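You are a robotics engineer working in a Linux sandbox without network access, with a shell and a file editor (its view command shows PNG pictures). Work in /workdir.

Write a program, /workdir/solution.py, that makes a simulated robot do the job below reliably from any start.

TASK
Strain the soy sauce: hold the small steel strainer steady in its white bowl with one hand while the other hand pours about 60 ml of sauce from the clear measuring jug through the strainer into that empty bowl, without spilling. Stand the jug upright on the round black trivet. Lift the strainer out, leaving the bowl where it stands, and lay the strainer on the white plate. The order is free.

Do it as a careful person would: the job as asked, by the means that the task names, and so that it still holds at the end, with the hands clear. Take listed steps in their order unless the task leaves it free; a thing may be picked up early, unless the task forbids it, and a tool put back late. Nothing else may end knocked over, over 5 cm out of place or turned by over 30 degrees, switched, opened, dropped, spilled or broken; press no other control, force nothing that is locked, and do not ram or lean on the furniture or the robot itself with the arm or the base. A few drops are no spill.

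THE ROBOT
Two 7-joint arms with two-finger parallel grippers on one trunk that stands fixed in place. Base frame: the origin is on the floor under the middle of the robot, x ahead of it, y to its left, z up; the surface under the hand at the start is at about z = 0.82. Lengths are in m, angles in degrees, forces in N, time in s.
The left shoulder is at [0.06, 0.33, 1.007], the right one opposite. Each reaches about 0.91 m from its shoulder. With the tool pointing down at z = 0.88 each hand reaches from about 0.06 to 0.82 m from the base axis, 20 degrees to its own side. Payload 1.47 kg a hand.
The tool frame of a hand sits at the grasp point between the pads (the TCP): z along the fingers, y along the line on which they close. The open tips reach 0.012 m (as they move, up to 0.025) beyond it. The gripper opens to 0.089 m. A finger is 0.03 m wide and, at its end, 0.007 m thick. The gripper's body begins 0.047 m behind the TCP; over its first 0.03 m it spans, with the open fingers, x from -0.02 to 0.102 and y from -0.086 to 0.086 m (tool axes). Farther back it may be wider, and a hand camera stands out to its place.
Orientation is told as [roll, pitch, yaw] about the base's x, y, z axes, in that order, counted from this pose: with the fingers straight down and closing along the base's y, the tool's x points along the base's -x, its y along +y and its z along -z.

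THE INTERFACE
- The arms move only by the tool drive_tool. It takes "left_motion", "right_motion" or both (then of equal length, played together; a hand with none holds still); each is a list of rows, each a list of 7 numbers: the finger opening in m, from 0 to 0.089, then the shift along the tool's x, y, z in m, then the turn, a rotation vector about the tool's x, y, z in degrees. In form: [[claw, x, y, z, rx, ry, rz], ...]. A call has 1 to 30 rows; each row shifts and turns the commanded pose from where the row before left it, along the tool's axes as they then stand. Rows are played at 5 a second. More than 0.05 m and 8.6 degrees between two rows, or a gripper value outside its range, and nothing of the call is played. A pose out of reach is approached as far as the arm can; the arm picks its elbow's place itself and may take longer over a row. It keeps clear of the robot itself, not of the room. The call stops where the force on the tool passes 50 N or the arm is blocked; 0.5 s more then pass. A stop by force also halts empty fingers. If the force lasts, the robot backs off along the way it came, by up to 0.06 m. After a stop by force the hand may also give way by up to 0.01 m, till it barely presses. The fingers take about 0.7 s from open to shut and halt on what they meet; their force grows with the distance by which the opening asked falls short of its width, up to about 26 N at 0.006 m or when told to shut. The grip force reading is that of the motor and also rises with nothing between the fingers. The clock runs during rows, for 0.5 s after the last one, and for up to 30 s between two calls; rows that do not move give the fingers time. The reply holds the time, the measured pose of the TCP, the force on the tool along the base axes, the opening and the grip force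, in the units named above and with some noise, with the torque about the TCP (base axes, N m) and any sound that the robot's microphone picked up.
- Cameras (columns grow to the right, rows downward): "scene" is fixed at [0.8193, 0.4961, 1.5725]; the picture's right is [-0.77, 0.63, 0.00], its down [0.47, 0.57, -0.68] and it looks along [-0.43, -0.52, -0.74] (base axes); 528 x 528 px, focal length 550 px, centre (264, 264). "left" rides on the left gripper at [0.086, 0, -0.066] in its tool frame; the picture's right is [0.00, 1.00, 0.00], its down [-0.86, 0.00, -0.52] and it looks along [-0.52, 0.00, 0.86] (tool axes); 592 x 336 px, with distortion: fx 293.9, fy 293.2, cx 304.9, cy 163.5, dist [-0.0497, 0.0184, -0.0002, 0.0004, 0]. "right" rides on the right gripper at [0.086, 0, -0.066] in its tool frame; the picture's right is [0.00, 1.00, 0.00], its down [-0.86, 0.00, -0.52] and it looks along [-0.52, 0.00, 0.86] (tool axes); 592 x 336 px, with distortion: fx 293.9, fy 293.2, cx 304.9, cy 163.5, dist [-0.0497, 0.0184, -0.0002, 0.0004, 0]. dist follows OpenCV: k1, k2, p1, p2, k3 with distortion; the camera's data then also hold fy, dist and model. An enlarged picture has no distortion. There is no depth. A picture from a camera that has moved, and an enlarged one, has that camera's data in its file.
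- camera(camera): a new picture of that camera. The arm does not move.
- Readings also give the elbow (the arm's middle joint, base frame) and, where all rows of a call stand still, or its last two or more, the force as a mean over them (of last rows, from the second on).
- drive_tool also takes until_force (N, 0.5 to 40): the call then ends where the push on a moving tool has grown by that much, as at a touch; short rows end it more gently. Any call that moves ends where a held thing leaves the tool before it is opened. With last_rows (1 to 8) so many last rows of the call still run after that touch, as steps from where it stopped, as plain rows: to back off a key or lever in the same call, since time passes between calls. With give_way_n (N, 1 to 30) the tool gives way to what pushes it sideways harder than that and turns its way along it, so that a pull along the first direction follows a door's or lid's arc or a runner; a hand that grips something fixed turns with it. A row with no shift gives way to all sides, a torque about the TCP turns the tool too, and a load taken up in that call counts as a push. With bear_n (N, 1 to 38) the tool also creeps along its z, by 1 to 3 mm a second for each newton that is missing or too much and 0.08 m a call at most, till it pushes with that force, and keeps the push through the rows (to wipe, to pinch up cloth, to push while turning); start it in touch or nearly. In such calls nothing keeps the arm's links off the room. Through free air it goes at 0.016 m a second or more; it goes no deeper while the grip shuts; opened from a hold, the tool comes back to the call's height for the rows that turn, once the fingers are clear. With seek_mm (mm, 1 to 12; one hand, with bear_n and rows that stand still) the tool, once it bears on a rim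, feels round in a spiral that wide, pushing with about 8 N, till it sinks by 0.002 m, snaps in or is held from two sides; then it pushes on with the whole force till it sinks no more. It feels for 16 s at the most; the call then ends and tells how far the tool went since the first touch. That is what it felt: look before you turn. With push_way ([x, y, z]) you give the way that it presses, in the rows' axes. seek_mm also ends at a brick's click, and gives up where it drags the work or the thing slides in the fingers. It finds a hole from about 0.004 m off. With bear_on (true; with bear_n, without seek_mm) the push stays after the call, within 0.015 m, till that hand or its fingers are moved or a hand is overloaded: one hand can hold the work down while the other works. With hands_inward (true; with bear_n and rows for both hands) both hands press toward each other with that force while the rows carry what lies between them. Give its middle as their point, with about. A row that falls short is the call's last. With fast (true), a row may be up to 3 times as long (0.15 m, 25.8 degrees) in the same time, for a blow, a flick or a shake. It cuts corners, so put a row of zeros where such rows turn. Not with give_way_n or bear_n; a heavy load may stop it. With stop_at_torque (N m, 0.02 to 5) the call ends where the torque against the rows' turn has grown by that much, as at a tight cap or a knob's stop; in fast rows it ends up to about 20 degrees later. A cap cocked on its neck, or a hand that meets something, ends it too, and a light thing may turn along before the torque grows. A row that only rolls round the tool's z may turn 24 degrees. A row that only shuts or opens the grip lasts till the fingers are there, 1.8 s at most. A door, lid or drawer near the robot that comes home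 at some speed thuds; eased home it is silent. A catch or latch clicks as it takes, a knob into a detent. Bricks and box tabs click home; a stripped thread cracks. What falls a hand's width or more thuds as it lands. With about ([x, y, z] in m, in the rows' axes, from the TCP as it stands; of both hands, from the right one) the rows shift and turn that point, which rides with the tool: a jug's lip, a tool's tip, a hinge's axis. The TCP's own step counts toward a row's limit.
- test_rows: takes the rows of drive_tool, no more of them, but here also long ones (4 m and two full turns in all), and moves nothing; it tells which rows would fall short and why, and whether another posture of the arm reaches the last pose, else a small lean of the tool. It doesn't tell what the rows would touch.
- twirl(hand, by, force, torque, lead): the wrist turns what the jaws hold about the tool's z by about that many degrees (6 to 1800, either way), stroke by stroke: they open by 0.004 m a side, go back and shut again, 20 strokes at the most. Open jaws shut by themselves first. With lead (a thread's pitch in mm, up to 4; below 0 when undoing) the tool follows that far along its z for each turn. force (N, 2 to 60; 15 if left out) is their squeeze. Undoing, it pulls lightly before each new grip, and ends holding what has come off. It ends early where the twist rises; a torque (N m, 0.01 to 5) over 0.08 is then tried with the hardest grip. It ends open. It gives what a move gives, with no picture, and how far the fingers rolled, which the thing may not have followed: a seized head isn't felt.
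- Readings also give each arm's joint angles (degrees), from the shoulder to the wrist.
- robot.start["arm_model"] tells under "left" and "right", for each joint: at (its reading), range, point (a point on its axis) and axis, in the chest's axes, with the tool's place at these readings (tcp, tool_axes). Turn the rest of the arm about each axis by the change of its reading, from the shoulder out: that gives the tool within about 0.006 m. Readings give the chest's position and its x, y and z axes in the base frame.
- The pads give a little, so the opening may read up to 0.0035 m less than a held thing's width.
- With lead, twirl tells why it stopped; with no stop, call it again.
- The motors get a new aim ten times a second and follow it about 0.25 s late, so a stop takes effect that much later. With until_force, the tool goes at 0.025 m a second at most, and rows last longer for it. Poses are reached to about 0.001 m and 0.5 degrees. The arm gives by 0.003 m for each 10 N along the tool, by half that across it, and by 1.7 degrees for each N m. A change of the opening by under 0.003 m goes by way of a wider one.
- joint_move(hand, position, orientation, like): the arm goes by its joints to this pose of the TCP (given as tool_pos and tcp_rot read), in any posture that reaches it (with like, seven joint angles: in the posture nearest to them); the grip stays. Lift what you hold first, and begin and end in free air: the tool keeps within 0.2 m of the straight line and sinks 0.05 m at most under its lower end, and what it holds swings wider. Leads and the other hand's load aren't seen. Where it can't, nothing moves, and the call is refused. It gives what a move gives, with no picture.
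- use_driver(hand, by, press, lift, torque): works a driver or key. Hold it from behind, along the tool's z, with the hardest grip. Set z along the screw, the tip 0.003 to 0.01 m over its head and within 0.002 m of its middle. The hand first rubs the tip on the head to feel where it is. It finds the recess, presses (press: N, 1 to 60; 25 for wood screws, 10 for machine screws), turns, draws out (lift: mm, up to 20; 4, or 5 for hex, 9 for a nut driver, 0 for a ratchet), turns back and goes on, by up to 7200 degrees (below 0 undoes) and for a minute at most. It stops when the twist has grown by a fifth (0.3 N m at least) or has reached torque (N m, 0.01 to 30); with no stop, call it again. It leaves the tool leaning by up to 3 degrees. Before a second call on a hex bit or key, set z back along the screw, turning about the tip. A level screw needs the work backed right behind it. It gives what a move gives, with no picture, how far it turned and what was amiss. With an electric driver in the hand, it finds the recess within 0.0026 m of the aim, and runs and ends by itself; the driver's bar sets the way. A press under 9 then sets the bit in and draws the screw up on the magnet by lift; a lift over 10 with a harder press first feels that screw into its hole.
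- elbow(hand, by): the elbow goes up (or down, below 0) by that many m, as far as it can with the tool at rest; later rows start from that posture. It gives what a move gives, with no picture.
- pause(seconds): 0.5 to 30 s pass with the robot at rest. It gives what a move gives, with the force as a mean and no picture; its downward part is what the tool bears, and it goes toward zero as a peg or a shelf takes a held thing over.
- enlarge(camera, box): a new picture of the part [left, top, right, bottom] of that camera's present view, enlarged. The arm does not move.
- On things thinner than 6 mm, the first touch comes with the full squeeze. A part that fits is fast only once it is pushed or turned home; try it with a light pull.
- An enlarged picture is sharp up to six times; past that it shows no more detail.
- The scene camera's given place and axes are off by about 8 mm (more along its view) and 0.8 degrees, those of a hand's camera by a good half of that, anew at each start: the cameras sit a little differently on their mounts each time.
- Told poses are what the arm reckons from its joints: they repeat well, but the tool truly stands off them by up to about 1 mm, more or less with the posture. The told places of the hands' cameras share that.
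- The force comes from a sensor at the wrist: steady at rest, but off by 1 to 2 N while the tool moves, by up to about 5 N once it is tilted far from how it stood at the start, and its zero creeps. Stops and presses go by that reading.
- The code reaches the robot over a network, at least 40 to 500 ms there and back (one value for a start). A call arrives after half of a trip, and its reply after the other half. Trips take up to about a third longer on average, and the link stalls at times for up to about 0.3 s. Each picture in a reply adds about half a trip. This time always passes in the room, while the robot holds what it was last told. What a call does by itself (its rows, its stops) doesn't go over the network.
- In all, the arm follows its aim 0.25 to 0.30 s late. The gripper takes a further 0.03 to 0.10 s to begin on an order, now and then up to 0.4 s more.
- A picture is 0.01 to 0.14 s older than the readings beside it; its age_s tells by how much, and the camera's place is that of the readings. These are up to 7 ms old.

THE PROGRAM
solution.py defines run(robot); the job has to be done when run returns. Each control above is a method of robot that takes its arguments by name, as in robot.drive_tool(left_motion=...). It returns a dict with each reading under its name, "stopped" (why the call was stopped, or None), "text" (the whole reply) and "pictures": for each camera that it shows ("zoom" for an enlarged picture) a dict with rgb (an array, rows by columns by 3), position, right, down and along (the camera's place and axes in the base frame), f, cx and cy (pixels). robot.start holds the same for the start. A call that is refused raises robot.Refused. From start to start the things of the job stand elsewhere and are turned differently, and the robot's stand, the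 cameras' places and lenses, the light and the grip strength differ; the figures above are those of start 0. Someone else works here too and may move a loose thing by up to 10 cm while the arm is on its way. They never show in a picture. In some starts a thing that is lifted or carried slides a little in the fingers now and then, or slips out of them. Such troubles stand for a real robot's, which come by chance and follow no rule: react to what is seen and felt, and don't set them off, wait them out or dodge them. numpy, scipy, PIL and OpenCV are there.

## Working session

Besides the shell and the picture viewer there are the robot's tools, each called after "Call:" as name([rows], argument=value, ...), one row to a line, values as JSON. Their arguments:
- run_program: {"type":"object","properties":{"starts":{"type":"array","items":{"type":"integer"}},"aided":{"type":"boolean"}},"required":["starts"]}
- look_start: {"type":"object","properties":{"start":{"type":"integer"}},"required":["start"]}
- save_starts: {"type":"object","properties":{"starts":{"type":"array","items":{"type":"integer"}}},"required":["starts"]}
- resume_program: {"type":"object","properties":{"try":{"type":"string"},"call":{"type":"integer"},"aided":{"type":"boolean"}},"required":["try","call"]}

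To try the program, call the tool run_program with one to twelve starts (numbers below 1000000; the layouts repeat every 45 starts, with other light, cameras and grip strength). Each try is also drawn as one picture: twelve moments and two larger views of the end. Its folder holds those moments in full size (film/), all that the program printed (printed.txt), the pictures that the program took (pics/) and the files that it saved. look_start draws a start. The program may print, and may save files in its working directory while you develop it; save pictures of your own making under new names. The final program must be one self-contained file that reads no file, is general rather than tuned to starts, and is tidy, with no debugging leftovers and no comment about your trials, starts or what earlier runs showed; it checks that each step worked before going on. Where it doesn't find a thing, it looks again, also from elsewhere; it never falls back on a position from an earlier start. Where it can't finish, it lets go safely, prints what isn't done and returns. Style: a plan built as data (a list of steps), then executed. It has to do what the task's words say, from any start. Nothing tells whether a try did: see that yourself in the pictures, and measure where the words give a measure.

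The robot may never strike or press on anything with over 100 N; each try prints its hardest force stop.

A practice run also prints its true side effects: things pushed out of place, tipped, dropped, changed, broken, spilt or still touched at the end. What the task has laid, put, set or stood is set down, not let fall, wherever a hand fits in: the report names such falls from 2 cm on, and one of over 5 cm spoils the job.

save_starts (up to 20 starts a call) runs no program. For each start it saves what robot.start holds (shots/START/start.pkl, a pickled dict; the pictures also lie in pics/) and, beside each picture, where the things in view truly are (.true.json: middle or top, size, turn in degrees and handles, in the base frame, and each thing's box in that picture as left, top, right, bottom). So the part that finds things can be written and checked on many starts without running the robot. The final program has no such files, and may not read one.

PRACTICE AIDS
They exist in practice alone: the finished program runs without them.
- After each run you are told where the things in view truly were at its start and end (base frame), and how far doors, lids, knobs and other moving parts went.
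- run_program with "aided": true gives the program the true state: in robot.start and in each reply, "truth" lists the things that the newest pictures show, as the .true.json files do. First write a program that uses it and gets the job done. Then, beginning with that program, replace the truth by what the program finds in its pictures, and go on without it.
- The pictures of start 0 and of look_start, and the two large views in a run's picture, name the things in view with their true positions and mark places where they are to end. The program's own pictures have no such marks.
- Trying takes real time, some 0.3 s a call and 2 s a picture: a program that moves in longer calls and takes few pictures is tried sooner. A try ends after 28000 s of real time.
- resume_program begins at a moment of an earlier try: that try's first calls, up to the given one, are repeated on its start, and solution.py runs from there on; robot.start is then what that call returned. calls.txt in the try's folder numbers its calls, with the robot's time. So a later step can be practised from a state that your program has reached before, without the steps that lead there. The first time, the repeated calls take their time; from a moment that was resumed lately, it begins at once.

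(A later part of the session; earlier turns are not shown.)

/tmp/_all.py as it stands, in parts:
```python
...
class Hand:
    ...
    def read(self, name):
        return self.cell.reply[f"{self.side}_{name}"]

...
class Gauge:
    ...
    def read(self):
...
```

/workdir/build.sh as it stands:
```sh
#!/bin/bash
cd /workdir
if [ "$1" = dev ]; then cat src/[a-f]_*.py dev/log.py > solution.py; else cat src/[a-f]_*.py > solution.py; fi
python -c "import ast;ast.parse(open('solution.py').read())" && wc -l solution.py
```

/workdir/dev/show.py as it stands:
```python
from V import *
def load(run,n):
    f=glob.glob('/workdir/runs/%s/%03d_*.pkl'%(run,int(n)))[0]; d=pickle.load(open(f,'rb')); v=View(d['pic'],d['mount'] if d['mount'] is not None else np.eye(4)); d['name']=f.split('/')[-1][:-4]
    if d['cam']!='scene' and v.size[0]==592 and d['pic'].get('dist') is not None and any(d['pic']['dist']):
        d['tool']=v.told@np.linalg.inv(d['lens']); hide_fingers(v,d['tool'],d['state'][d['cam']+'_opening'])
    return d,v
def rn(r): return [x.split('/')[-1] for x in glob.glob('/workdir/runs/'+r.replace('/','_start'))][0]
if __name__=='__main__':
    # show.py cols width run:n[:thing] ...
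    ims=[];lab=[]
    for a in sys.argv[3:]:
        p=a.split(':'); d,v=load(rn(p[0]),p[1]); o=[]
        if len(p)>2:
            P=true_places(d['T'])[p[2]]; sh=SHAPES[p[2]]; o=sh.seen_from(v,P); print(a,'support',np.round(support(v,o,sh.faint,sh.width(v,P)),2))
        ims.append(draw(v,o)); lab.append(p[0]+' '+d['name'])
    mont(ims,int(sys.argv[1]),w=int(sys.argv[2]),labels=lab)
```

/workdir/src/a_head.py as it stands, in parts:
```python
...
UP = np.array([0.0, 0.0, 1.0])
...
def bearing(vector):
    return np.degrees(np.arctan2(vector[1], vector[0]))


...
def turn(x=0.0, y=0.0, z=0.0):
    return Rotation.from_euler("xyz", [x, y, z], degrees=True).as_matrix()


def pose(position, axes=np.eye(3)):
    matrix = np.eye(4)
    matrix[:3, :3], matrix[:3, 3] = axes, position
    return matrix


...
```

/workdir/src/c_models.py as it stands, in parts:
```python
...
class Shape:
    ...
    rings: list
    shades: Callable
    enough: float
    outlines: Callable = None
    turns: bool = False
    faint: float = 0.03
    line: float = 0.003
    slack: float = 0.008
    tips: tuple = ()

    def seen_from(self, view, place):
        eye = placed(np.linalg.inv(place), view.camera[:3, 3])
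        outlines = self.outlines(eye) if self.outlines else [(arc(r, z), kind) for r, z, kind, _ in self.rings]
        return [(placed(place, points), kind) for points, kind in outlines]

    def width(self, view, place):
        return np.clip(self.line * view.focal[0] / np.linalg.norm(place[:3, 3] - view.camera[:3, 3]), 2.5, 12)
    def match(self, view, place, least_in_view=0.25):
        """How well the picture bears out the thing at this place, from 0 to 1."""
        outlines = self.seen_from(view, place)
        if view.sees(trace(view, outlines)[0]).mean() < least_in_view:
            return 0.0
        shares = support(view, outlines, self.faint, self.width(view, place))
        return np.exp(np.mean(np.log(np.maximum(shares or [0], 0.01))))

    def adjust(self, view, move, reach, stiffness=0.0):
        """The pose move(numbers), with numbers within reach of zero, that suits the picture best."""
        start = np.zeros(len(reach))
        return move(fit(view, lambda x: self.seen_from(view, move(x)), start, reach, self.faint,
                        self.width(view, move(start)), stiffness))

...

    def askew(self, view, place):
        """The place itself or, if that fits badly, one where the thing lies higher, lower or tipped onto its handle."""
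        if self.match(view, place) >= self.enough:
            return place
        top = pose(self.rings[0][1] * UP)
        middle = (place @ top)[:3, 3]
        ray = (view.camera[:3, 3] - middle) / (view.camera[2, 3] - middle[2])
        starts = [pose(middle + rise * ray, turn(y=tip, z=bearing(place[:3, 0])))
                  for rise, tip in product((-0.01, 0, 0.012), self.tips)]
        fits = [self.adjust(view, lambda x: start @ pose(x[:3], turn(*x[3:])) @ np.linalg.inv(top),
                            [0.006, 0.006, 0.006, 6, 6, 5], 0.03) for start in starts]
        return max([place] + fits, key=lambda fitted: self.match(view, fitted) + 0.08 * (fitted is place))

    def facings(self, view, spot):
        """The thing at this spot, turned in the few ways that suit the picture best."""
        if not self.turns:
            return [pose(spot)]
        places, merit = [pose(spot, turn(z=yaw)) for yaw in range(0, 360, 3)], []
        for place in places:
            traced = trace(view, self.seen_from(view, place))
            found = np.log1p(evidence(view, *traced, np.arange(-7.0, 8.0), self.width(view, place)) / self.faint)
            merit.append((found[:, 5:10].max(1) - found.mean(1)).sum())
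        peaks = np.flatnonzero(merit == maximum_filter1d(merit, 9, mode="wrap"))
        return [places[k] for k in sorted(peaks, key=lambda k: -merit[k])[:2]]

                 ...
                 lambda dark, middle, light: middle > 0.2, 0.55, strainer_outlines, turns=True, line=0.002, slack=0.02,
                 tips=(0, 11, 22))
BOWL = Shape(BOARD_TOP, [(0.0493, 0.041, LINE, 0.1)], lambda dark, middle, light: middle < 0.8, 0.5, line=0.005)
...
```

```bash
cd /workdir; cat src/e_*.py src/f_*.py
```

```text
# ------------------------------------------------------------------ the jug

PINCH = np.array([0.087, 0, 0.122])
JUG_GRASP = pose([JUG_BAR, 0, 0.101], aim(-90, 12)) @ pose([0, 0, -0.012])
HOVER = 0.022
WRIST_RANGE = 155


def clearances(view, jug):
    """A function that tells how far places on the table lie from anything in the view but the jug."""
    view.hide(placed(jug, jug_body() * [1.15, 1.15, 1]))
    step = 0.004
    grid = ground_grid(WHOLE_TABLE, step) + TABLE * UP
    pixels = view.project(grid)
    slope = np.hypot(*np.gradient(cv2.GaussianBlur(view.grey, (0, 0), 1.0)))
    hidden = view.sample(cv2.dilate(view.hidden, np.ones((11, 11), np.uint8)), pixels, order=0) > 0
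    edges = (view.sample(slope, pixels) > 0.04) & view.sees(pixels) & ~hidden
    distance = cv2.distanceTransform((~edges).astype(np.uint8), cv2.DIST_L2, 5) * step
    return lambda points: view.sample(distance, (points - grid[0, 0])[..., 1::-1] / step + 0.5)


def awkwardness(cell, jug):
    """How far the jug stands from where the left hand can take it from the side; 0 where it can."""
    grasp = jug @ JUG_GRASP
    wrist = placed(grasp, WRIST)
    span = apart(wrist, cell.left.shoulder)
    bend = wrap(bearing(grasp[:3, 2]) - cell.left.outward(wrist) - 90)
    faults = [0.29 - span, span - 0.55, 0.15 - wrist[0], 0.28 - apart(wrist, cell.right.shoulder),
              (abs(bend) - 50) / 200, (abs(wrap(bearing(jug[:3, 0]) - 130)) - 35) / 200,
              cell.places["bowl"][1, 3] + 0.08 - jug[1, 3]]
    return np.maximum(faults, 0).sum()


def best_stand(cell, jug, clearance):
    """Where to slide and turn the jug: handy, with room around it, and by a free way."""
    def cost(place):
        way = stroke(jug[:3, 3], place[:3, 3], 12)
        cramped = max(0, 0.12 - clearance(way)[-1]) + 5 * max(0, min(0.065, clearance(way)[0]) - clearance(way).min())
        return awkwardness(cell, place) + cramped + 0.05 * apart(way[0], way[-1]) + 1e-4 * abs(bearing(place[:3, 0]) - 150)

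    spots = ground_grid([(0.3, 0.6), (0.0, 0.4)], 0.015).reshape(-1, 3) + TABLE * UP
    spots = [jug[:3, 3]] + ([] if jug[2, 3] > TABLE + 0.01 else list(spots))
    return min((pose(spot, turn(z=yaw)) for spot in spots for yaw in (130, 140, 150, 160)), key=cost)


def sight_jug(cell):
    """Place of the jug from close above it, as two looks in a row agree on it."""
    for x, y in ((-0.015, 0), (-0.03, 0.04), (0.02, -0.03), (-0.015, 0)):
        guess = cell.where("jug")
        jug = cell.find("jug", cell.left.watch(guess[:3, 3] + [x, y, JUG_HEIGHT], 0.22, 88))
        if np.less(gap(guess, jug), (0.03, 15)).all():
            break
    return jug


def slide_jug(cell, jug, goal):
    """Pinch the handle from above, slide the jug over the table and turn it as far as the wrist allows."""
    hand = cell.left
    yaw = bearing(jug[:3, 0])
    first, last = (hand.outward(placed(place, PINCH)) for place in (jug, goal))
    options = [(first + wrap(yaw + flip - first), wrap(bearing(goal[:3, 0]) - yaw) + lap)
               for flip in (0, 180) for lap in (-360, 0, 360) if abs(wrap(yaw + flip - first)) < WRIST_RANGE]
    azimuth, angle = min(options, key=lambda option: max(abs(option[0] - first), abs(sum(option) - last)))
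    angle = np.clip(azimuth + angle, last - WRIST_RANGE, last + WRIST_RANGE) - azimuth
    pinch = np.linalg.inv(jug) @ pose(placed(jug, PINCH), aim(azimuth, 90))
    hand.swing(shifted(jug @ pinch, 0.1 * UP))
    hand.grip(0.05)
    jug = cell.confirm("jug", hand.look())
    hand.move(shifted(jug @ pinch, 0.05 * UP))
    hand.move(jug @ pinch, 0.05, until_force=8)
    try:
        require(0.017 < hand.grip(0) < 0.027, "the fingers missed the jug's handle")
        way = goal[:3, 3] - jug[:3, 3]
        hand.glide(lambda u: shifted(jug, u * way + 0.002 * UP) @ pinch, 0.08)
        hand.glide(lambda u: shifted(jug, way + 0.002 * UP) @ pose(0, turn(z=u * angle)) @ pinch, 0.08)
        hand.shift(-0.002 * UP)
    finally:
        cell.note("jug", hand.goal @ np.linalg.inv(pinch))
        hand.grip(0.05)
    hand.shift(0.13 * UP)
    return cell.confirm("jug", hand.look())


def regard_jug(hand):
    """Note how the jug sits in the fingers, which show through it; False if it can't be made out."""
    view = hand.look()
    view.hidden[:] = 0
    try:
        hand.load = np.linalg.inv(hand.tool_in(view)) @ hand.regard(HELD_JUG, view)
    except Setback:
        return False
    return True


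def jug_over(hand, spot):
    """The jug over this spot, turned the way that suits the arm."""
    return pose(spot, turn(z=max(100, 122 + hand.outward(spot))))


def take_jug(cell):
    """Grip the jug's handle from the side, after sliding the jug to where the hand can do that."""
    hand = cell.left
    if hand.load is not None:
        return
    cell.right.park()
    for name in ("bowl", "trivet", "jug"):
        cell.where(name)
    overview = cell.look_out(*OVERVIEW)
    jug = sight_jug(cell)
    clearance = clearances(overview, jug)
    goal = best_stand(cell, jug, clearance)
    for _ in range(2):
        if gap(jug, goal)[0] > 0.02 or gap(jug, goal)[1] > 12 and awkwardness(cell, jug) > 0:
            jug = slide_jug(cell, jug, goal)
    ready = JUG_GRASP @ pose([0, 0, -0.06])
    hand.swing(shifted(jug @ ready, 0.16 * UP))
    hand.claw = hand.gape
    hand.shift(-0.06 * UP)
    cell.confirm("jug", hand.look())
    hand.move(jug @ ready, 0.1)
    jug = cell.confirm("jug", hand.look())
    hand.move(jug @ JUG_GRASP, 0.04, until_force=8)
    hand.take(jug)


def hover_jug(cell):
    """Hold the jug upright just over the trivet."""
    hand = cell.left
    hover = jug_over(hand, at_height(cell.where("trivet")[:3, 3], TRIVET_TOP + HOVER))
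    if apart(hand.held()[:3, 3], hover[:3, 3]) > 0.08 or hand.held()[2, 3] < hover[2, 3] - 0.01:
        hand.bring(shifted(hand.held(), (hover[2, 3] - hand.held()[2, 3]) * UP), 0.04)
        regard_jug(hand)
        hand.bring(upright(hand.held(), hover[2, 3]), 0.04)
    hand.bring(hover, 0.1)


def trivet_below(cell):
    """Whether the right hand's camera shows the trivet's dark disc where it should be, beside the jug's foot."""
    view = cell.right.look()
    view.hide(placed(cell.left.held(), jug_body()))
    inner, outer = (view.project(placed(cell.places["trivet"], arc(r, z))) for r, z in ((0.079, 0.018), (0.106, 0.008)))
    darker = (view.sample(view.grey, outer) - view.sample(view.grey, inner) > 0.2)[view.sees(inner) & view.sees(outer)]
    return len(darker) > 12 and darker.mean() > 0.9


def lose_trivet(cell):
    """Take the jug some way back toward where it stood, so that the trivet can be sought."""
    cell.places["trivet"] = None
    hover, home = (upright(place, TRIVET_TOP + HOVER) for place in (cell.left.held(), cell.places["jug"]))
    cell.left.bring(hover, 0.04)
    cell.left.bring(blend(hover, home, 0.7), 0.1)


def stand_jug(cell):
    """Lower the jug till the trivet bears it, and let go."""
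    hand = cell.left
    if not trivet_below(cell):
        lose_trivet(cell)
        hover_jug(cell)
    regard_jug(hand)
    hand.bring(jug_over(hand, at_height(cell.places["trivet"][:3, 3], TRIVET_TOP + 0.01)), 0.03)
    if not hand.lower(0.018, 1.5):
        lose_trivet(cell)
        raise Setback("the jug did not come to rest on the trivet")
    hand.let_go()


def jug_stands(cell):
    """Whether the jug is seen standing with its whole foot on the trivet."""
    if cell.left.load is not None or apart(cell.where("jug")[:3, 3], cell.where("trivet")[:3, 3]) > 0.06:
        return False
    view = cell.left.watch(cell.places["jug"][:3, 3] + 0.06 * UP, 0.36, 70, 10)
    return apart(cell.find("trivet", view)[:3, 3], cell.find("jug", view)[:3, 3]) < 0.033


# ------------------------------------------------------------- the strainer

def strainer_grasp(strainer):
    """Pose of the tool at the strainer's handle: from behind, and more steeply where the handle lies low."""
    handle = placed(strainer, np.array([0.1145, 0, BASKET_HEIGHT + 0.002]))
    axes = aim(bearing(-strainer[:3, 0]), np.interp(handle[2] - TABLE, [0.02, 0.04], [65, 22]))
    return pose(at_height(handle, max(handle[2], TABLE + 0.019)), axes) @ pose([0, 0, -0.01])


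def sight_strainer(cell):
    """Place of the strainer, seen from over its handle: where it was left, in the bowl, or on its way to the plate."""
    def guesses():
        if cell.places["strainer"] is not None:
            yield cell.places["strainer"]
        bowl, plate = (cell.where(name)[:3, 3] for name in ("bowl", "plate"))
        for share in (0, 1, 0.6, 0.3):
            facing = 180 + share * plate_azimuth(cell.right, plate)
            yield pose(bowl + share * (plate - bowl), turn(z=facing))

    for guess in guesses():
        cell.right.swing(upright(guess, BOWL_FLOOR) @ pose([0.145, 0, 0.21], aim(180, 30)))
        view = cell.right.look()
        if cell.spot("strainer", view, guess[:3, 3]):
            for name in ("bowl", "plate"):
                cell.spot(name, view, cell.places["strainer"][:3, 3], 0.06)
            return cell.places["strainer"]
    raise Setback("the strainer was not found")


def take_strainer(cell):
    """Grip the wire handle of the strainer from behind."""
    hand = cell.right
    if hand.load is not None:
        return
    strainer = sight_strainer(cell)
    hand.claw = hand.gape
    hand.move(shifted(strainer_grasp(strainer) @ pose([0, 0, -0.02]), 0.04 * UP))
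    strainer = cell.confirm("strainer", hand.look())
    hand.move(strainer_grasp(strainer), 0.05, until_force=8)
    hand.take(strainer)


def plate_azimuth(hand, plate):
    """The way for the hand to point when it lays the strainer on the plate."""
    def strain(azimuth):
        wrist = plate - 0.32 * heading(azimuth)
        return (abs(apart(wrist, hand.shoulder) - 0.43) + 2 * max(0, 0.17 - wrist[0])
                + (not 50 < hand.outward(wrist) - azimuth < 155))

    return min(range(-115, 21, 5), key=strain)


def sight_plate(cell):
    """Place of the plate, seen past the strainer that hangs over it, or else from farther back."""
    hand = cell.right
    if not cell.spot("plate", hand.look(), cell.places["plate"][:3, 3], least_in_view=0.3):
        hand.move(shifted(hand.goal @ pose([0, 0, -0.04]), 0.09 * UP), 0.1)
        cell.find("plate", hand.look(), 0.3)
    return cell.places["plate"][:3, 3]


def lay_strainer(cell):
    """Lift the strainer out, let it drain, and lay it on the plate."""
    hand = cell.right
    plate = cell.where("plate")[:3, 3]

    def over(spot, height):
        azimuth = plate_azimuth(hand, spot)
        return pose(at_height(spot + 0.027 * heading(azimuth), height), turn(z=azimuth + 180))

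    height = BOWL_FLOOR + 0.052
    hand.bring(shifted(hand.held(), (height - hand.held()[2, 3]) * UP), 0.04)
    cell.call("pause", seconds=2)
    droop = 1.4 * max(0, height - hand.regard(STRAINER, hand.look())[2, 3])
    hand.shift(droop * UP, 0.04)
    hand.bring(blend(hand.held(), over(plate, height + droop), 0.4), 0.15, 30)
    for _ in range(3):
        hand.bring(over(plate, PLATE_FLOOR + 0.035 + droop), 0.15, 30)
        before, plate = plate, sight_plate(cell)
        if apart(before, plate) < 0.02:
            break
    hand.bring(over(plate, PLATE_FLOOR - 0.001), 0.04)
    hand.let_go()


def strainer_lies(cell):
    """Whether the strainer is seen lying on the plate."""
    if cell.right.load is not None:
        return False
    strainer = sight_strainer(cell)
    return apart(strainer[:3, 3], cell.where("plate")[:3, 3]) < 0.05


# ------------------------------------------------------------------ pouring

WANTED = 60.0
# The far wall of the basket from its mesh up: radius, height, and the ml in the bowl when the sauce stands there.
WALL = np.array([[0.020, 0.0035, 8], [0.0245, 0.0045, 14], [0.0285, 0.009, 31], [0.0300, 0.0153, 60],
                 [0.0340, 0.030, 132]])


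class Gauge:
    """Reads how much is in the bowl from how high the sauce stands in the basket, seen by the hand that holds it."""

    def __init__(self, hand):
        self.hand = hand
        view = hand.look()
        basket = hand.regard(STRAINER, view)
        middle = view.project(placed(basket, BASKET_HEIGHT * UP))
        left, top = (int(value) for value in np.clip(middle - [110, 68], 0, view.size - [220, 125]))
        self.box = [left, top, left + 220, top + 125]
        ring = replace(STRAINER, outlines=lambda eye: strainer_outlines(eye)[:1])
        self.basket = ring.adjust(hand.enlarge(self.box), lambda x: shifted(basket, x), [0.002] * 3, 0.02)
        self.marks = np.arange(WALL[0, 2], WALL[-1, 2])
        radii, heights = (np.interp(self.marks, WALL[:, 2], WALL[:, k]) for k in (0, 1))
        self.points = placed(self.basket, np.array([arc(r, z, 135, 225, 21) for r, z in zip(radii, heights)]))

    def read(self):
        view = self.hand.enlarge(self.box)
        pixels = view.project(self.points)
        red, blue = (np.log(view.sample(view.rgb[..., k], pixels) + 8) for k in (0, 2))
        dim, brown = (shade - np.median(shade[-30:], 0) for shade in (-blue, red - blue))
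        wet = ((dim > 0.4) & (brown > 0.15)).mean(1) > np.where(self.marks < WALL[1, 2], 0.2, 0.5)
        return self.marks[wet].max() if wet.any() else 0.0


def tilted(hand, basket, angle):
    """The jug tipped by this angle: its lip comes over the basket, and its foot stays clear of the trivet."""
    ring = placed(basket, BASKET_HEIGHT * UP)
    onset = min(1, angle / 55)
    yaw = 90 + (1 - onset) * (bearing(jug_over(hand, ring + [0, 0.15, 0])[:3, 0]) - 90)
    drop = -(turn(y=-angle) @ ([-JUG_FOOT, 0, 0] - JUG_LIP))[2]
    lip = at_height(ring, max(ring[2] + 0.022, TRIVET_TOP + HOVER + drop))
    return pose(lip + (0.006 + 0.07 * (1 - onset) ** 2) * heading(yaw), turn(y=-angle, z=yaw)) @ pose(-JUG_LIP)


def lean(place):
    return np.degrees(np.arccos(min(1, place[2, 2])))


def pour(cell):
    """Tip the jug little by little till the gauge shows the wanted amount."""
    hand, gauge = cell.left, Gauge(cell.right)
    require(apart(gauge.basket[:3, 3], cell.where("bowl")[:3, 3]) < 0.022, "the strainer does not sit in the bowl")

    def tip(goal, spin):
        start = lean(hand.held())
        hand.carry(lambda u: tilted(hand, gauge.basket, start + u * (goal - start)), 0.15, spin)

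    regard_jug(hand)
    hand.bring(tilted(hand, gauge.basket, 0), 0.08)
    try:
        tip(52, 20)
        require(regard_jug(hand), "the jug's spout does not show over the strainer")
        tip(56, 8)
        while (level := gauge.read()) < WANTED - 5:
            require(lean(hand.held()) < 76, "no more sauce comes")
            require(cell.right.holds(), "the strainer has left the fingers")
            tip(lean(hand.held()) + (np.clip((WANTED - 10 - level) / 40, 0.15, 0.8) if level else 1.3), 5)
    finally:
        if hand.holds():
            tip(max(0, lean(hand.held()) - 12), 20)
            cell.call("pause", seconds=1)
            tip(0, 20)
        cell.poured = gauge.read()


# ----------------------------------------------------------------- the plan

@dataclass
class Step:
    """A goal, the actions that lead to it, the test of whether it is reached, and whether later steps need it."""

    goal: str
    actions: list
    reached: Callable
    needed: bool = False


LANDMARKS = ["plate", "bowl", "trivet", "jug"]
PLAN = [
    Step("find the things on the table", [lambda cell: cell.search(LANDMARKS)],
         lambda cell: all(cell.places[name] is not None for name in LANDMARKS), needed=True),
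    Step("pour about 60 ml through the strainer", [take_jug, hover_jug, take_strainer, pour],
         lambda cell: cell.poured > WANTED - 8, needed=True),
    Step("stand the jug on the trivet", [take_jug, hover_jug, stand_jug], jug_stands),
    Step("lay the strainer on the plate", [take_strainer, lay_strainer], strainer_lies),
]
TRIES = 4


def take_stock(cell):
    """After a setback, a hand that holds nothing draws back."""
    for hand in (cell.right, cell.left):
        if hand.load is None or not hand.holds():
            with suppress(Setback):
                hand.let_go()


def put_down(hand):
    """Set down what a hand still holds, and leave the hand clear."""
    with suppress(Setback):
        if hand.load is not None:
            held = hand.held()
            hand.bring(upright(held, held[2, 3]), 0.05)
            hand.lower(held[2, 3] - TABLE + 0.003, 1.5)
    with suppress(Setback):
        hand.let_go()


def attempt(cell, step):
    for tries in range(TRIES + 1):
        try:
            if step.reached(cell):
                return True
            if tries < TRIES:
                for action in step.actions:
                    action(cell)
        except Setback as setback:
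            print(f"{step.goal}: {setback}")
            take_stock(cell)
    for hand in (cell.left, cell.right):
        put_down(hand)
    return False


def run(robot):
    cell = Cell(robot)
    done = []
    for step in PLAN:
        if attempt(cell, step):
            done.append(step)
        elif step.needed:
            break
    print(f"About {cell.poured:.0f} ml are in the bowl.")
    for step in PLAN:
        if step not in done:
            print(f"Not done: {step.goal}.")
```

```bash
cd /workdir; cat dev/log.py; cat dev/mkfault.py; cat dev/t13.py; cat dev/mock.py | head -120
```

```text
# ---- dev logging
import pickle, inspect, time as _time
np.set_printoptions(precision=4, suppress=True, linewidth=200)
import builtins
STRAINER_GRASP = np.linalg.inv(pose(BOWL_FLOOR * UP)) @ strainer_grasp(pose(BOWL_FLOOR * UP))
WEIGH = False
def print(*a):
    with open('log.txt', 'a') as f: builtins.print(*a, file=f)
    if inspect.currentframe().f_back.f_code.co_name in ('attempt', 'run'): builtins.print(*a)
_T = {}; _N = [0, 0]; _C = [None]
def _note(r):
    t = r.get('truth') or []
    if isinstance(t, dict): t = t.get('things', t)
    for x in t: _T[x['name']] = x
def _places():
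    o = {}; T = _T
    if 'measuring jug' in T: J = T['measuring jug']; o['jug'] = (np.array([*J['centre'][:2], J['foot_top_z'][0]]) - 0.0135 * heading(J['yaw']), J['yaw'])
    if 'steel strainer' in T: S = T['steel strainer']; o['strainer'] = (at_height(S['centre'], S['foot_top_z'][0]) - 0.0452 * heading(S['yaw']), S['yaw'])
    if 'small bowl' in T: o['bowl'] = (at_height(T['small bowl']['centre'], BOARD_TOP), 0)
    if 'side plate' in T: o['plate'] = (at_height(T['side plate']['centre'], TABLE), 0)
    if 'trivet' in T: o['trivet'] = (at_height(T['trivet'].get('top', T['trivet'].get('centre')), TABLE), 0)
    return o
def _who():
    fr = []; f = inspect.currentframe()
    while f:
        if f.f_globals is globals() and not f.f_code.co_name.startswith(('_', '<')): fr.append(f.f_code.co_name)
        f = f.f_back
    skip = ('call', 'follow', 'glide', 'move', 'look', 'attempt', 'run', 'carry', 'watch')
    return '.'.join([n for n in fr[::-1] if n not in skip])
_call = Cell.call
def _logged(self, name, **kw):
    _C[0] = self
    if not _N[0]: _note(self.robot.start)
    _N[0] += 1
    try: r = _call(self, name, **kw)
    except Setback as e:
        print(_N[0], name, 'REFUSED', e, kw if name == 'joint_move' else ''); raise
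    if name in ('camera', 'enlarge'):
        _note(r); cam = kw['camera']; pic = r['pictures'][cam if name == 'camera' else 'zoom']; h = getattr(self, cam, None)
        tag = '%03d_%s_%s' % (_N[0], cam[0], _who())
        pickle.dump(dict(pic=pic, cam=cam, state={k: v for k, v in r.items() if k != 'pictures'}, T=dict(_T), mount=h and h.mount, load=h and h.load, lens=h and h.lens, places=dict(self.places)), open(tag + '.pkl', 'wb'))
        cv2.imwrite(tag + '.png', np.ascontiguousarray(pic['rgb'][:, :, ::-1])); print(tag)
    else:
        h = kw.get('hand') or ('right' if 'right_motion' in kw else 'left')
        print('%3d   %s t=%.1f %s[%s] %s' % (_N[0], h[0], r['t'], name[:5], len(kw.get(h + '_motion', [])), _who()), np.array(r[h + '_tool_pos']), np.round(r[h + '_joint angles']).astype(int), 'elb %.2f' % r[h + '_elbow'][2], 'F', r[h + '_ft_force'], 'M', r[h + '_moment'], r[h + '_opening'], r['stopped'] or '', '' if 'sound' not in r['text'].lower() and 'hear' not in r['text'].lower() else r['text'][-200:])
    return r
Cell.call = _logged
def _name(sh): return [k for k, v in SHAPES.items() if v.rings is sh.rings][0]
def _err(sh, p):
    t = _places().get(_name(sh))
    return '%s yaw %.1f lean %.1f' % (p[:3, 3], bearing(p[:3, 0]), lean(p)) + ('' if t is None else ' err mm %s yaw %.1f' % (((p[:3, 3] - t[0]) * 1000).round(1), wrap(bearing(p[:3, 0]) - t[1]) * sh.turns))
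_match = Shape.match
def _m(self, view, place, *a):
    m = _match(self, view, place, *a)
    if inspect.currentframe().f_back.f_code.co_name != '<lambda>': print('        match', _name(self), '%.2f' % m, _err(self, place))
    return m
Shape.match = _m
_read = Gauge.read
def _r(self):
    v = _read(self); print('        GAUGE', v, 'lean %.2f' % (lean(_C[0].left.held()) if _C[0].left.load is not None else -1)); return v
Gauge.read = _r
_best = best_stand
def best_stand(cell, jug, clearance):
    g = _best(cell, jug, clearance); print('        best stand', g[:3, 3], bearing(g[:3, 0]), 'awk', awkwardness(cell, jug), awkwardness(cell, g), 'clear', clearance(stroke(jug[:3, 3], g[:3, 3], 12))); return g

_regard = Hand.regard
def _rg(self, shape, view):
    p = _regard(self, shape, view); nom = np.linalg.inv(JUG_GRASP if self.side == 'left' else STRAINER_GRASP); D = np.linalg.inv(self.tool_in(view)) @ p @ np.linalg.inv(nom)
    print('        INHAND', self.thing, (D[:3, 3] * 1000).round(1), Rotation.from_matrix(D[:3, :3]).as_euler('xyz', degrees=True).round(1)); return p
Hand.regard = _rg
_pour = pour
def weigh(cell):
    w = [cell.left.upthrust() for _ in range(3)]; print('        WEIGHT', w, np.mean(w))
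    v = View(cell.robot.start['pictures']['scene']); c = np.clip(v.project(placed(cell.left.held(), 0.02 * UP)), 56, 528 - 56)
    if not hasattr(cell, 'box'): cell.box = [int(c[0] - 55), int(c[1] - 55), int(c[0] + 55), int(c[1] + 55)]
    cell.call('enlarge', camera='scene', box=cell.box)
def _dev_pour(cell):
    g = Gauge(cell.right); regard_jug(cell.left); p = tilted(cell.left, g.basket, 0) @ np.linalg.inv(cell.left.load)
    cell.left.move(p, 0.08); weigh(cell)
    _pour(cell)
    cell.left.move(p, 0.08); weigh(cell)
def after_view(cell):
    h = cell.left; h.move(shifted(cell.places['jug'] @ JUG_GRASP @ pose([0, 0, -0.06]), 0.0 * UP), 0.1); cell.call('pause', seconds=1); h.look(); h.let_go()
if WEIGH: PLAN[1].actions[-1] = _dev_pour

import sys,pickle,numpy as np
# mkfault.py start:scenario ...
M={}
for a in sys.argv[1:]:
    s,k=a.split(':'); S=pickle.load(open(f'/workdir/shots/{s}/start.pkl','rb')); M[tuple(float(x) for x in S['left_tool_pos']+S['right_tool_pos'])]=k.split(',')
open('/workdir/solution.py','a').write('\n_SC = %r\n'%M+open('/workdir/dev/fault.py').read())
from show import *
ims=[]
for n in (114,116,118,120,122,127,129,131,133,138,140,144,146):
    d,v=load('017_start34',n); P=true_places(d['T'])['strainer']
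    near=v.camera[:3,3]+v.camera[:3,2]*(v.camera[2,3]-0.85)/-v.camera[2,2]
    t=time.time(); p=replace(STRAINER,enough=0.55).find(v,around(near,0.16),BOWL_FLOOR,0.5,[])
    if p is None: print(n,None,'%.1fs'%(time.time()-t)); continue
    print(n,'%.2f'%STRAINER.match(v,p),p[:3,3],'lean %.1f'%lean(p),'yaw %.1f'%bearing(p[:3,0]),'handle',strainer_grasp(p)[:3,3],placed(p,np.array([0.1455,0,0.043])),'%.1fs'%(time.time()-t))
    ims.append(draw(v,STRAINER.seen_from(v,p),crop=True))
print(d['T']['steel strainer'])
mont(ims,4,w=320)
import V
from V import *
from kin import Arm
NS=V.__dict__
def segdist(a,b,c,d):
    P=np.linspace(a,b,8); Q=np.linspace(c,d,8); return np.linalg.norm(P[:,None]-Q[None],axis=2).min()
class Refused(Exception): pass
class Mock:
    Refused=Refused
    def __init__(s,n,verbose=False):
        s.S=start(n); s.T=truth(n); s.W=true_places(s.T); s.A={h:Arm(s.S,h) for h in('left','right')}; s.q={h:np.radians(s.S[h+'_joint angles']) for h in s.A}
        s.cmd={h:s.fk(h) for h in s.A}; s.open={h:0.089 for h in s.A}; s.att={h:None for h in s.A}; s.t=0; s.v=verbose; s.stat={}; s.ml=0; s.start={**s.S,**s.state()}
        for h in s.A: s.start[h+'_tool_pos']=s.S[h+'_tool_pos']
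    def fk(s,h): return pose(*s.A[h].fk(s.q[h])[:2])
    def note(s,k,v):
        import inspect
        if k not in s.stat or v<s.stat[k][0]:
            fr=[f for f in inspect.stack(0) if f.filename=='/tmp/_all.py' and f.function in('slide_jug','take_jug','take_strainer','pour','stand_jug','jug_stands','lay_strainer','strainer_lies','hover_jug','sight_jug')]
            s.stat[k]=(v,'%s:%d'%(fr[0].function,fr[0].lineno) if fr else '')
    def state(s):
        r=dict(stopped=None,t=s.t)
        for h in s.A:
            M=s.fk(h); r[h+'_tool_pos']=M[:3,3]; r[h+'_tcp_rot']=Rotation.from_matrix(M[:3,:3]@TOOL_DOWN.T).as_euler('xyz',degrees=True); r[h+'_opening']=s.open[h]; r[h+'_joint angles']=np.degrees(s.q[h])
            f=0
            if s.att[h] and s.att[h][0]=='jug': f=max(0,(0.838-s.W['jug'][2,3]))*1500
            r[h+'_ft_force']=[0,0,f]
        return r
    def step(s,h,G):
        A=s.A[h]; q=s.q[h]
        for it in range(4):
            tp,tR,Pp,Ax=A.fk(q); e=np.r_[G[:3,3]-tp,0.3*Rotation.from_matrix(G[:3,:3]@tR.T).as_rotvec()]
            if np.linalg.norm(e)<1e-4: break
            J=np.r_[np.cross(Ax,tp-Pp).T,0.3*Ax.T]; free=np.ones(7)
            for _ in range(2):
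                Jw=J*free; dq=Jw.T@np.linalg.solve(Jw@Jw.T+1e-5*np.eye(6),e); bad=(q+dq<A.lim[:,0])|(q+dq>A.lim[:,1])
                if not bad.any(): break
                free[bad]=0
            q=np.clip(q+dq*min(1,0.3/np.abs(dq).max()),A.lim[:,0],A.lim[:,1])
        s.note(h[0]+'speed',-np.degrees(np.abs(q-s.q[h]).max())); s.q[h]=q
    def links(s,h):
        tp,tR,P,_=s.A[h].fk(s.q[h]); return [(P[0],P[2]),(P[3],P[4]),(P[4],P[6]),(P[6],tp-0.06*tR[:,2])],P
    def check(s,h):
        A=s.A[h]; q=s.q[h]; m=np.degrees(np.minimum(q-A.lim[:,0],A.lim[:,1]-q)); s.note(h[0]+'lim',m.min()+0.01*m.argmin()-m.min()%0.1+0.01)
        L,PL=s.links('left'); R,PR=s.links('right'); s.note('arms',min(segdist(*a,*b) for a in L for b in R))
        own,P=(L,PL) if h=='left' else (R,PR)
        s.note(h[0]+'wristz',P[4][2]); s.note(h[0]+'elbz',P[3][2])
        s.note(h[0]+'pole',min(segdist(*a,np.array([0,0,0.8]),np.array([0,0,1.6])) for a in own[1:]))
        s.note(h[0]+'base',min(segdist(*a,np.array([0.06,y,0.8]),np.array([0.06,y,1.03])) for a in own[2:] for y in(-.33,.33)))
    def drive_tool(s,left_motion=None,right_motion=None,until_force=None):
        h='left' if left_motion else 'right'; stop=None
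        for r in left_motion or right_motion:
            assert np.linalg.norm(r[1:4])<=0.05 and np.linalg.norm(r[4:])<=8.6,r
            s.cmd[h]=s.cmd[h]@pose(r[1:4],Rotation.from_rotvec(r[4:],degrees=True).as_matrix()); s.step(h,s.cmd[h]); s.t+=0.2; s.check(h); M=s.fk(h)
            if r[0]==0 and s.att[h] is None:
                n='jug' if h=='left' else 'strainer'; s.att[h]=(n,np.linalg.inv(M)@s.W[n]); s.open[h]=0.029 if h=='right' else 0.022 if M[2,2]<-0.9 else 0.01
            if r[0]>0: s.att[h]=None; s.open[h]=r[0]
            if s.att[h]: s.W[s.att[h][0]]=M@s.att[h][1]
            s.ml=max(s.ml,14*(np.degrees(np.arccos(min(1,s.W['jug'][2,2])))-68))
            if until_force and s.state()[h+'_ft_force'][2]>until_force: stop='touch'; break
        s.t+=1
        if gap(s.cmd[h],s.fk(h))[0]>0.003: s.cmd[h]=s.fk(h)
        if s.v: print(h[0],round(s.t),s.fk(h)[:3,3].round(3),np.degrees(s.q[h]).round(),s.links(h)[1][3].round(2))
        return {**s.state(),'stopped':stop}
    def elbow(s,hand,by):
        A=s.A[hand]; G=s.fk(hand); z0=s.links(hand)[1][3][2]
        for k in range(100):
            q=s.q[hand].copy(); tp,tR,P,Ax=A.fk(q); J=np.r_[np.cross(Ax,tp-P).T,Ax.T]; n=np.linalg.svd(J)[2][-1]
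            dz=(np.cross(Ax[:3],P[3]-P[:3])[:,2]*n[:3]).sum(); q2=q+0.04*n*np.sign(dz)
            if ((q2<A.lim[:,0]+0.05)|(q2>A.lim[:,1]-0.05)).any(): break
            s.q[hand]=q2; s.step(hand,G)
            if s.links(hand)[1][3][2]<=P[3][2]+2e-4: s.q[hand]=q; break
            s.check(hand)
        s.t+=2
        if s.v: print('  elbow',hand[0],np.degrees(s.q[hand]).round(),s.links(hand)[1][3].round(2))
        return s.state()
    def joint_move(s,hand,position,orientation,like):
        A=s.A[hand]; R=turn(*orientation)@TOOL_DOWN; like=np.radians(like); q=like.copy()
        for k in range(12):
            q,e=A.ik(np.array(position),R,q); tp,tR,P,Ax=A.fk(q); J=np.r_[np.cross(Ax,tp-P).T,Ax.T]; n=np.linalg.svd(J)[2][-1]; q=q+0.7*n*(n@(like-q))
        q,e=A.ik(np.array(position),R,q)
        if e>0.003: raise Refused('joint_move out of reach %s'%np.degrees(q).round())
        q0=s.q[hand].copy(); z=min(s.fk(hand)[2,3],position[2])
        for u in np.linspace(0,1,15): s.q[hand]=q0+u*(q-q0); s.check(hand); s.note(hand[0]+'sink',s.fk(hand)[2,3]-z)
        s.cmd[hand]=s.fk(hand); s.t+=4
        if s.v: print('J',hand[0],round(s.t),s.fk(hand)[:3,3].round(3),np.degrees(q).round(),s.links(hand)[1][3].round(2),'like',np.degrees(like).round())
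        return s.state()
    def pause(s,seconds): s.t+=seconds; return s.state()
class FV:
    def __init__(s,h): s.hidden=np.zeros(1); s.h=h
    def hide(s,p): pass
def install(M):
    nm=lambda sh:'jug' if sh.rings is JUG.rings else [k for k,v in SHAPES.items() if v.rings is sh.rings][0]
    NS['calibrate']=lambda *a:np.eye(4)
    Hand.look=lambda h:FV(h); Hand.tool_in=lambda h,v:h.tool()
    def find(sh,view,area,base,least,likely):
        p=M.W[nm(sh)]; return p.copy() if area[0][0]<p[0,3]<area[0][1] and area[1][0]<p[1,3]<area[1][1] else None
    Shape.find=find; Shape.match=lambda *a:1.0; Shape.adjust=lambda sh,*a,**k:M.W[nm(sh)].copy()
    def clearances(view,jug):
        B=M.W['bowl'][:3,3]; discs=[(M.W['plate'][:3,3],0.1),(M.W['trivet'][:3,3],0.09),(B+[-0.296,0.545,0],0.09)]+[(B+[-x,-0.12*x+0.006,0],0.015) for x in(0.15,0.1)]+[(B+[-0.1,y,0],0) for y in(0.085,0,-0.1)]+[(B+[x,0.34,0],0.01) for x in(-0.17,-0.1,0)]
        return lambda P:np.minimum(np.min([np.hypot(*(P-c)[...,:2].T)-r for c,r in discs],0),P[...,0]-(B[0]-0.47))
    NS['clearances']=clearances
    class G:
        def __init__(s,h): s.basket=M.W['strainer'].copy()
        def read(s): return M.ml if M.ml>15 else 0
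    NS['Gauge']=G; NS['trivet_below']=lambda c:True
if __name__=='__main__':
    a=[int(x) for x in sys.argv[1].split(',')]; a=range(a[0],a[1]) if len(a)==2 else a
    for n in a:
        M=Mock(n,len(sys.argv)>2); install(M); NS['print']=lambda *x:None if 'About' in x[0] else print('   !!',*x); run(M)
        lim=dict(lsink=-0.02,rsink=-0.02,llim=6,rlim=6,arms=0.17,lspeed=-22,rspeed=-22,lwristz=0.95,rwristz=0.92,lelbz=1.15,relbz=1.15,lpole=0.13,rpole=0.13,lbase=0.17,rbase=0.17)
        print(n,'t',round(M.t),' '.join('%s=%.2f@%s'%(k,*M.stat[k]) for k in lim if M.stat[k][0]<lim[k]),flush=True)
```

```bash
cd /workdir; python - <<'E'
import re
p='src/c_models.py'; s=open(p).read()
old=s[s.index('    def askew(self'):s.index('    def facings')]
new='''    def askew(self, view, place):
        """The place itself or, if that fits badly, one where the thing lies higher, lower, or leaning."""
        if self.match(view, place) >= self.enough:
            return place
        top = pose(self.rings[0][1] * UP)
        middle = (place @ top)[:3, 3]
        ray = (view.camera[:3, 3] - middle) / (view.camera[2, 3] - middle[2])
        starts = [pose(middle + rise * ray, turn(roll, tip, bearing(place[:3, 0])))
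                  for rise, (roll, tip) in product((-0.01, 0, 0.012), self.leans)]
        fits = [self.adjust(view, lambda x: start @ pose(x[:3], turn(*x[3:])) @ np.linalg.inv(top),
                            [0.006, 0.006, 0.006, 6, 6, 5], 0.03) for start in starts]
        return max([place] + fits, key=lambda fitted: self.match(view, fitted) + 0.08 * (fitted is place))

'''
s=s.replace(old,new).replace("    tips: tuple = ()","    leans: tuple = ()").replace("tips=(0, 11, 22))","leans=((0, 0), (0, 11), (0, 22), (-14, 8), (14, 8)))")
open(p,'w').write(s)
E
cd dev; cat V.py | head -20; python t13.py; cat fault.py
```

```text
import sys,glob,pickle,json,time
src=''.join(open(f).read() for f in sorted(glob.glob('/workdir/src/[a-y]_*.py')))
open('/tmp/_all.py','w').write(src)
exec(compile(src,'/tmp/_all.py','exec'))
from common import truth,start
from mont import mont
np.set_printoptions(precision=4,suppress=True,linewidth=170)
def tool_of(s,h): return pose(s[h+'_tool_pos'],turn(*s[h+'_tcp_rot'])@TOOL_DOWN)
def draw(view,outl,k=2,gamma=0.75,crop=False,im=None,col=(0,255,0)):
    if im is None:
        im=(255*(view.rgb[:,:,::-1]/255)**gamma).astype(np.uint8); im=cv2.resize(im,None,fx=k,fy=k,interpolation=cv2.INTER_CUBIC)
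    if outl:
        px=trace(view,outl)[0]
        for u,s in zip(px,view.sees(px)): cv2.circle(im,(int(u[0]*k),int(u[1]*k)),1,col if s else (0,0,255),-1)
        if crop:
            c=(px.min(0)+px.max(0))/2*k; r=(px.max(0)-px.min(0)).max()*k*0.6; im=cv2.getRectSubPix(im,(int(2*r),int(2*r)),(float(c[0]),float(c[1])))
    return im
def cal(S,h): return calibrate(S['pictures'][h],tool_of(S,h),S[h+'_opening'])
def jug_truth(T):
    J=T['measuring jug']; return np.array([*J['centre'][:2],J['foot_top_z'][0]])-0.0135*heading(J['yaw']),J['yaw']
114 0.76 [ 0.4668 -0.1931  0.8329] lean 19.3 yaw 132.2 handle [ 0.3709 -0.1081  0.8666] [ 0.3567 -0.092   0.8588] 1.7s
116 None 1.5s
118 None 1.5s
120 0.72 [ 0.468  -0.1911  0.839 ] lean 23.4 yaw 132.0 handle [ 0.3698 -0.1071  0.8681] [ 0.3558 -0.091   0.8594] 1.6s
122 None 1.6s
127 None 1.6s
129 None 1.5s
131 0.69 [ 0.4681 -0.1934  0.8325] lean 20.8 yaw 132.5 handle [ 0.3709 -0.1094  0.865 ] [ 0.3566 -0.0934  0.857 ] 1.6s
133 None 1.5s
138 None 1.6s
140 None 1.5s
144 0.57 [ 0.456  -0.1968  0.828 ] lean 0.0 yaw 134.1 handle [ 0.3698 -0.1079  0.8757] [ 0.3547 -0.0923  0.871 ] 0.7s
146 0.81 [ 0.4662 -0.1914  0.8361] lean 21.7 yaw 131.9 handle [ 0.3698 -0.1078  0.8717] [ 0.3556 -0.0915  0.8646] 1.8s
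{'name': 'steel strainer', 'centre': [0.428, -0.164, 0.855], 'size': [0.203, 0.081, 0.046], 'yaw': 131.0, 'tilt': 21, 'foot_top_z': [0.811, 0.898]}
_todo = []
_run = run
def run(robot):
    p = np.array(robot.start['left_tool_pos'] + robot.start['right_tool_pos'])
    _todo[:] = _SC[min(_SC, key=lambda k: np.abs(p - k).sum())]; builtins.print('faults', _todo)
    _run(robot); builtins.print('unused faults', _todo)
def _fire(k):
    if k in _todo: _todo.remove(k); print('FAULT', k); return True
def _bend(cell, name, dx, dy, yaw=0):
    cell.places[name] = shifted(cell.places[name], [dx, dy, 0]) @ pose(0, turn(z=yaw)); return cell.places[name]
_sj = sight_jug
def sight_jug(cell):
    if _fire('jug0'): _bend(cell, 'jug', 0.06, 0.08, 20)
    j = _sj(cell)
    if _fire('jug1'): j = _bend(cell, 'jug', 0.03, 0.04, 15)
    return j
_sl = slide_jug
def slide_jug(cell, jug, goal):
    j = _sl(cell, jug, goal)
    if _fire('jug2'): j = _bend(cell, 'jug', 0.05, 0.04, -10)
    return j
_hv = hover_jug
def hover_jug(cell):
    if _fire('trivet'): _bend(cell, 'trivet', -0.08, 0.05)
    if _fire('trivet_s'): _bend(cell, 'trivet', -0.025, 0.02)
    if _fire('jugdrop'):
        h = cell.left; h.bring(shifted(h.held(), 0.03 * UP), 0.04); h.grip(0.04); h.claw = 0; h.cell.call('pause', seconds=1)
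        raise Setback('the jug has left the fingers (emulated)') if not h.grip(0) < 0 else None
    _hv(cell)
_ts = take_strainer
def take_strainer(cell):
    if _fire('bowl'): _bend(cell, 'bowl', -0.05, -0.08)
    if _fire('bowl2'): _bend(cell, 'bowl', 0.07, -0.06)
    _ts(cell)
_ls = lay_strainer
def lay_strainer(cell):
    if _fire('plate'): _bend(cell, 'plate', 0.03, 0.095)
    if _fire('plate2'): _bend(cell, 'plate', 0.08, -0.06)
    if _fire('plate3'): _bend(cell, 'plate', -0.03, -0.095)
    _ls(cell)
_bring = Hand.bring
def _b(self, place, speed, *a, **k):
    if self.side == 'right' and speed == 0.15 and apart(place[:3, 3], self.cell.places['plate'][:3, 3]) < 0.04:
        if _fire('drop_way'): self.grip(0.055); self.grip(0); raise Setback('the strainer has left the fingers (emulated)')
        if _fire('drop_way2'):
            _bring(self, blend(self.held(), place, 0.35), speed); self.grip(0.055); self.grip(0); raise Setback('the strainer has left the fingers (emulated)')
    _bring(self, place, speed, *a, **k)
    if self.side == 'right' and speed == 0.15 and apart(place[:3, 3], self.cell.places['plate'][:3, 3]) < 0.04 and _fire('drop_plate'):
        self.grip(0.055); self.grip(0); raise Setback('the strainer has left the fingers (emulated)')
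Hand.bring = _b
for _s in PLAN: _s.actions[:] = [globals().get(f.__name__, f) for f in _s.actions]
```

```bash
cd /workdir; ./build.sh dev; python dev/mkfault.py 33:trivet_s,drop_plate 34:plate3,drop_way2 37:jugdrop 38:trivet,drop_way2; python -c "import ast;ast.parse(open('solution.py').read())"; cd dev; timeout 500 python mock.py 37,45 2>&1 | tail -12
```

```text
1209 solution.py
37 t 172 lsink=-0.03@take_jug:825 lelbz=1.14@sight_jug:759 rpole=0.13@strainer_lies:974
38 t 176 lsink=-0.04@take_jug:825
39 t 176 lsink=-0.04@take_jug:825
40 t 148 lsink=-0.05@take_jug:825 rpole=0.12@lay_strainer:967
41 t 173 lsink=-0.03@take_jug:825
42 t 171 lsink=-0.03@take_jug:825
43 t 175 lsink=-0.03@take_jug:825 arms=0.14@lay_strainer:967 rpole=0.12@lay_strainer:967 rbase=0.16@lay_strainer:966
44 t 171 lsink=-0.03@take_jug:825
```

Call:
run_program(starts=[33,34,37,38], aided=true)

```text
start 33: the program ran to its end; ended at 243 s after 129 calls; force stops 0; side effects: none; picture: runs/018_start33/film.png
truly, at the start (base frame, m): steel strainer middle [0.637, 0.001, 0.851], turned -173.0 degrees; measuring jug middle [0.369, 0.068, 0.892], turned 15.0 degrees; small bowl middle [0.686, 0.001, 0.845], turned 91.0 degrees; trivet top [0.66, 0.207, 0.838], turned -90.0 degrees; side plate middle [0.335, -0.252, 0.83], turned -26.0 degrees; trivet middle [0.66, 0.207, 0.829], turned -90.0 degrees
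truly, at the end (base frame, m): steel strainer middle [0.333, -0.231, 0.849], turned 107.0 degrees; measuring jug middle [0.66, 0.217, 0.91], turned 113.0 degrees; small bowl middle [0.686, 0.001, 0.845], turned 91.0 degrees; trivet top [0.66, 0.207, 0.838], turned -90.0 degrees; side plate middle [0.335, -0.252, 0.83], turned -26.0 degrees; aluminium pot middle [0.39, 0.547, 0.876], turned -90.0 degrees; chopping board middle [0.678, -0.069, 0.822], turned 91.0 degrees; teaspoon middle [0.61, -0.348, 0.827], turned 10.0 degrees
truly, parts that move: kitchen scale tare button slides from 0 (shut) to 2 (open) mm: -0 at the start, -0 to -0 on the way, -0 at the end; dial turns from 0 (shut) to 355 (open) degrees: 0 at the start, 0 to 0 on the way, 0 at the end
faults ['trivet_s', 'drop_plate']
lay the strainer on the plate: the strainer has left the fingers (emulated)
About 58 ml are in the bowl.
unused faults []

start 34: the program ran to its end; ended at 225 s after 155 calls; force stops 0; side effects: none; picture: runs/018_start34/film.png
truly, at the start (base frame, m): steel strainer middle [0.608, 0.055, 0.851], turned -173.0 degrees; measuring jug middle [0.362, 0.185, 0.892], turned 34.0 degrees; small bowl middle [0.657, 0.055, 0.845], turned 92.0 degrees; trivet top [0.631, 0.26, 0.838], turned -90.0 degrees; side plate middle [0.391, -0.234, 0.83], turned -87.0 degrees; trivet middle [0.631, 0.26, 0.829], turned -90.0 degrees; teaspoon middle [0.581, -0.295, 0.827], turned 10.0 degrees
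truly, at the end (base frame, m): steel strainer middle [0.427, -0.151, 0.857], turned 116.0 degrees; measuring jug middle [0.629, 0.27, 0.91], turned 117.0 degrees; small bowl middle [0.657, 0.055, 0.845], turned 92.0 degrees; trivet top [0.631, 0.26, 0.838], turned -90.0 degrees; side plate middle [0.391, -0.234, 0.83], turned -87.0 degrees; chopping board middle [0.649, -0.015, 0.822], turned 91.0 degrees; aluminium pot middle [0.361, 0.6, 0.876], turned -90.0 degrees; trivet middle [0.631, 0.26, 0.829], turned -90.0 degrees; teaspoon middle [0.581, -0.295, 0.827], turned 10.0 degrees
truly, parts that move: left table drawer slides from 0 (shut) to 320 (open) mm: 0 at the start, 0 to 0 on the way, 0 at the end; kitchen scale tare button slides from 0 (shut) to 2 (open) mm: -0 at the start, -0 to -0 on the way, -0 at the end
faults ['plate3', 'drop_way2']
lay the strainer on the plate: the strainer has left the fingers (emulated)
lay the strainer on the plate: the fingers missed the strainer
lay the strainer on the plate: the strainer was not found
lay the strainer on the plate: the strainer was not found
lay the strainer on the plate: the strainer was not found
About 64 ml are in the bowl.
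Not done: lay the strainer on the plate.
unused faults []

start 37: the program ran to its end; ended at 183 s after 120 calls; force stops 0; side effects: none; picture: runs/018_start37/film.png
truly, at the start (base frame, m): steel strainer middle [0.687, 0.046, 0.851], turned -173.0 degrees; measuring jug middle [0.396, 0.313, 0.892], turned 34.0 degrees; small bowl middle [0.736, 0.046, 0.845], turned 92.0 degrees; trivet top [0.71, 0.251, 0.838], turned -90.0 degrees; side plate middle [0.429, -0.042, 0.83], turned 91.0 degrees; teaspoon middle [0.66, -0.304, 0.827], turned 10.0 degrees; aluminium pot middle [0.44, 0.591, 0.876], turned -90.0 degrees; trivet middle [0.71, 0.251, 0.829], turned -90.0 degrees
truly, at the end (base frame, m): steel strainer middle [0.415, -0.029, 0.849], turned 145.0 degrees; measuring jug middle [0.703, 0.261, 0.91], turned 114.0 degrees; small bowl middle [0.736, 0.046, 0.845], turned 91.0 degrees; trivet top [0.71, 0.251, 0.838], turned -90.0 degrees; side plate middle [0.429, -0.042, 0.83], turned 91.0 degrees; aluminium pot middle [0.44, 0.591, 0.876], turned -90.0 degrees
truly, parts that move: kitchen scale tare button slides from 0 (shut) to 2 (open) mm: -0 at the start, -0 to -0 on the way, -0 at the end; dial turns from 0 (shut) to 355 (open) degrees: 0 at the start, 0 to 0 on the way, 0 at the end
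faults ['jugdrop']
pour about 60 ml through the strainer: the jug has left the fingers (emulated)
About 64 ml are in the bowl.
unused faults []

start 38: the program ran to its end; ended at 118 s after 70 calls; force stops 0; side effects: jug tipped; spilled 146 ml or g; jug was dropped, not set down; something was spilt; picture: runs/018_start38/film.png
truly, at the start (base frame, m): steel strainer middle [0.687, 0.051, 0.851], turned -173.0 degrees; measuring jug middle [0.418, 0.251, 0.892], turned -26.0 degrees; small bowl middle [0.736, 0.051, 0.845], turned 91.0 degrees; trivet top [0.71, 0.256, 0.838], turned -90.0 degrees; side plate middle [0.413, -0.246, 0.83], turned -158.0 degrees
truly, at the end (base frame, m): steel strainer middle [0.687, 0.051, 0.851], turned -173.0 degrees; measuring jug middle [0.406, 0.294, 0.871], turned 76.0 degrees; small bowl middle [0.736, 0.051, 0.845], turned 91.0 degrees; trivet top [0.71, 0.256, 0.838], turned -90.0 degrees; side plate middle [0.413, -0.246, 0.83], turned -158.0 degrees; aluminium pot middle [0.44, 0.596, 0.876], turned -90.0 degrees
faults ['trivet', 'drop_way2']
pour about 60 ml through the strainer: the jug has left the fingers
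pour about 60 ml through the strainer: the jug is not where it was
pour about 60 ml through the strainer: the jug was not found
pour about 60 ml through the strainer: the jug was not found
About 0 ml are in the bowl.
Not done: pour about 60 ml through the strainer.
Not done: stand the jug on the trivet.
Not done: lay the strainer on the plate.
unused faults ['drop_way2']
```

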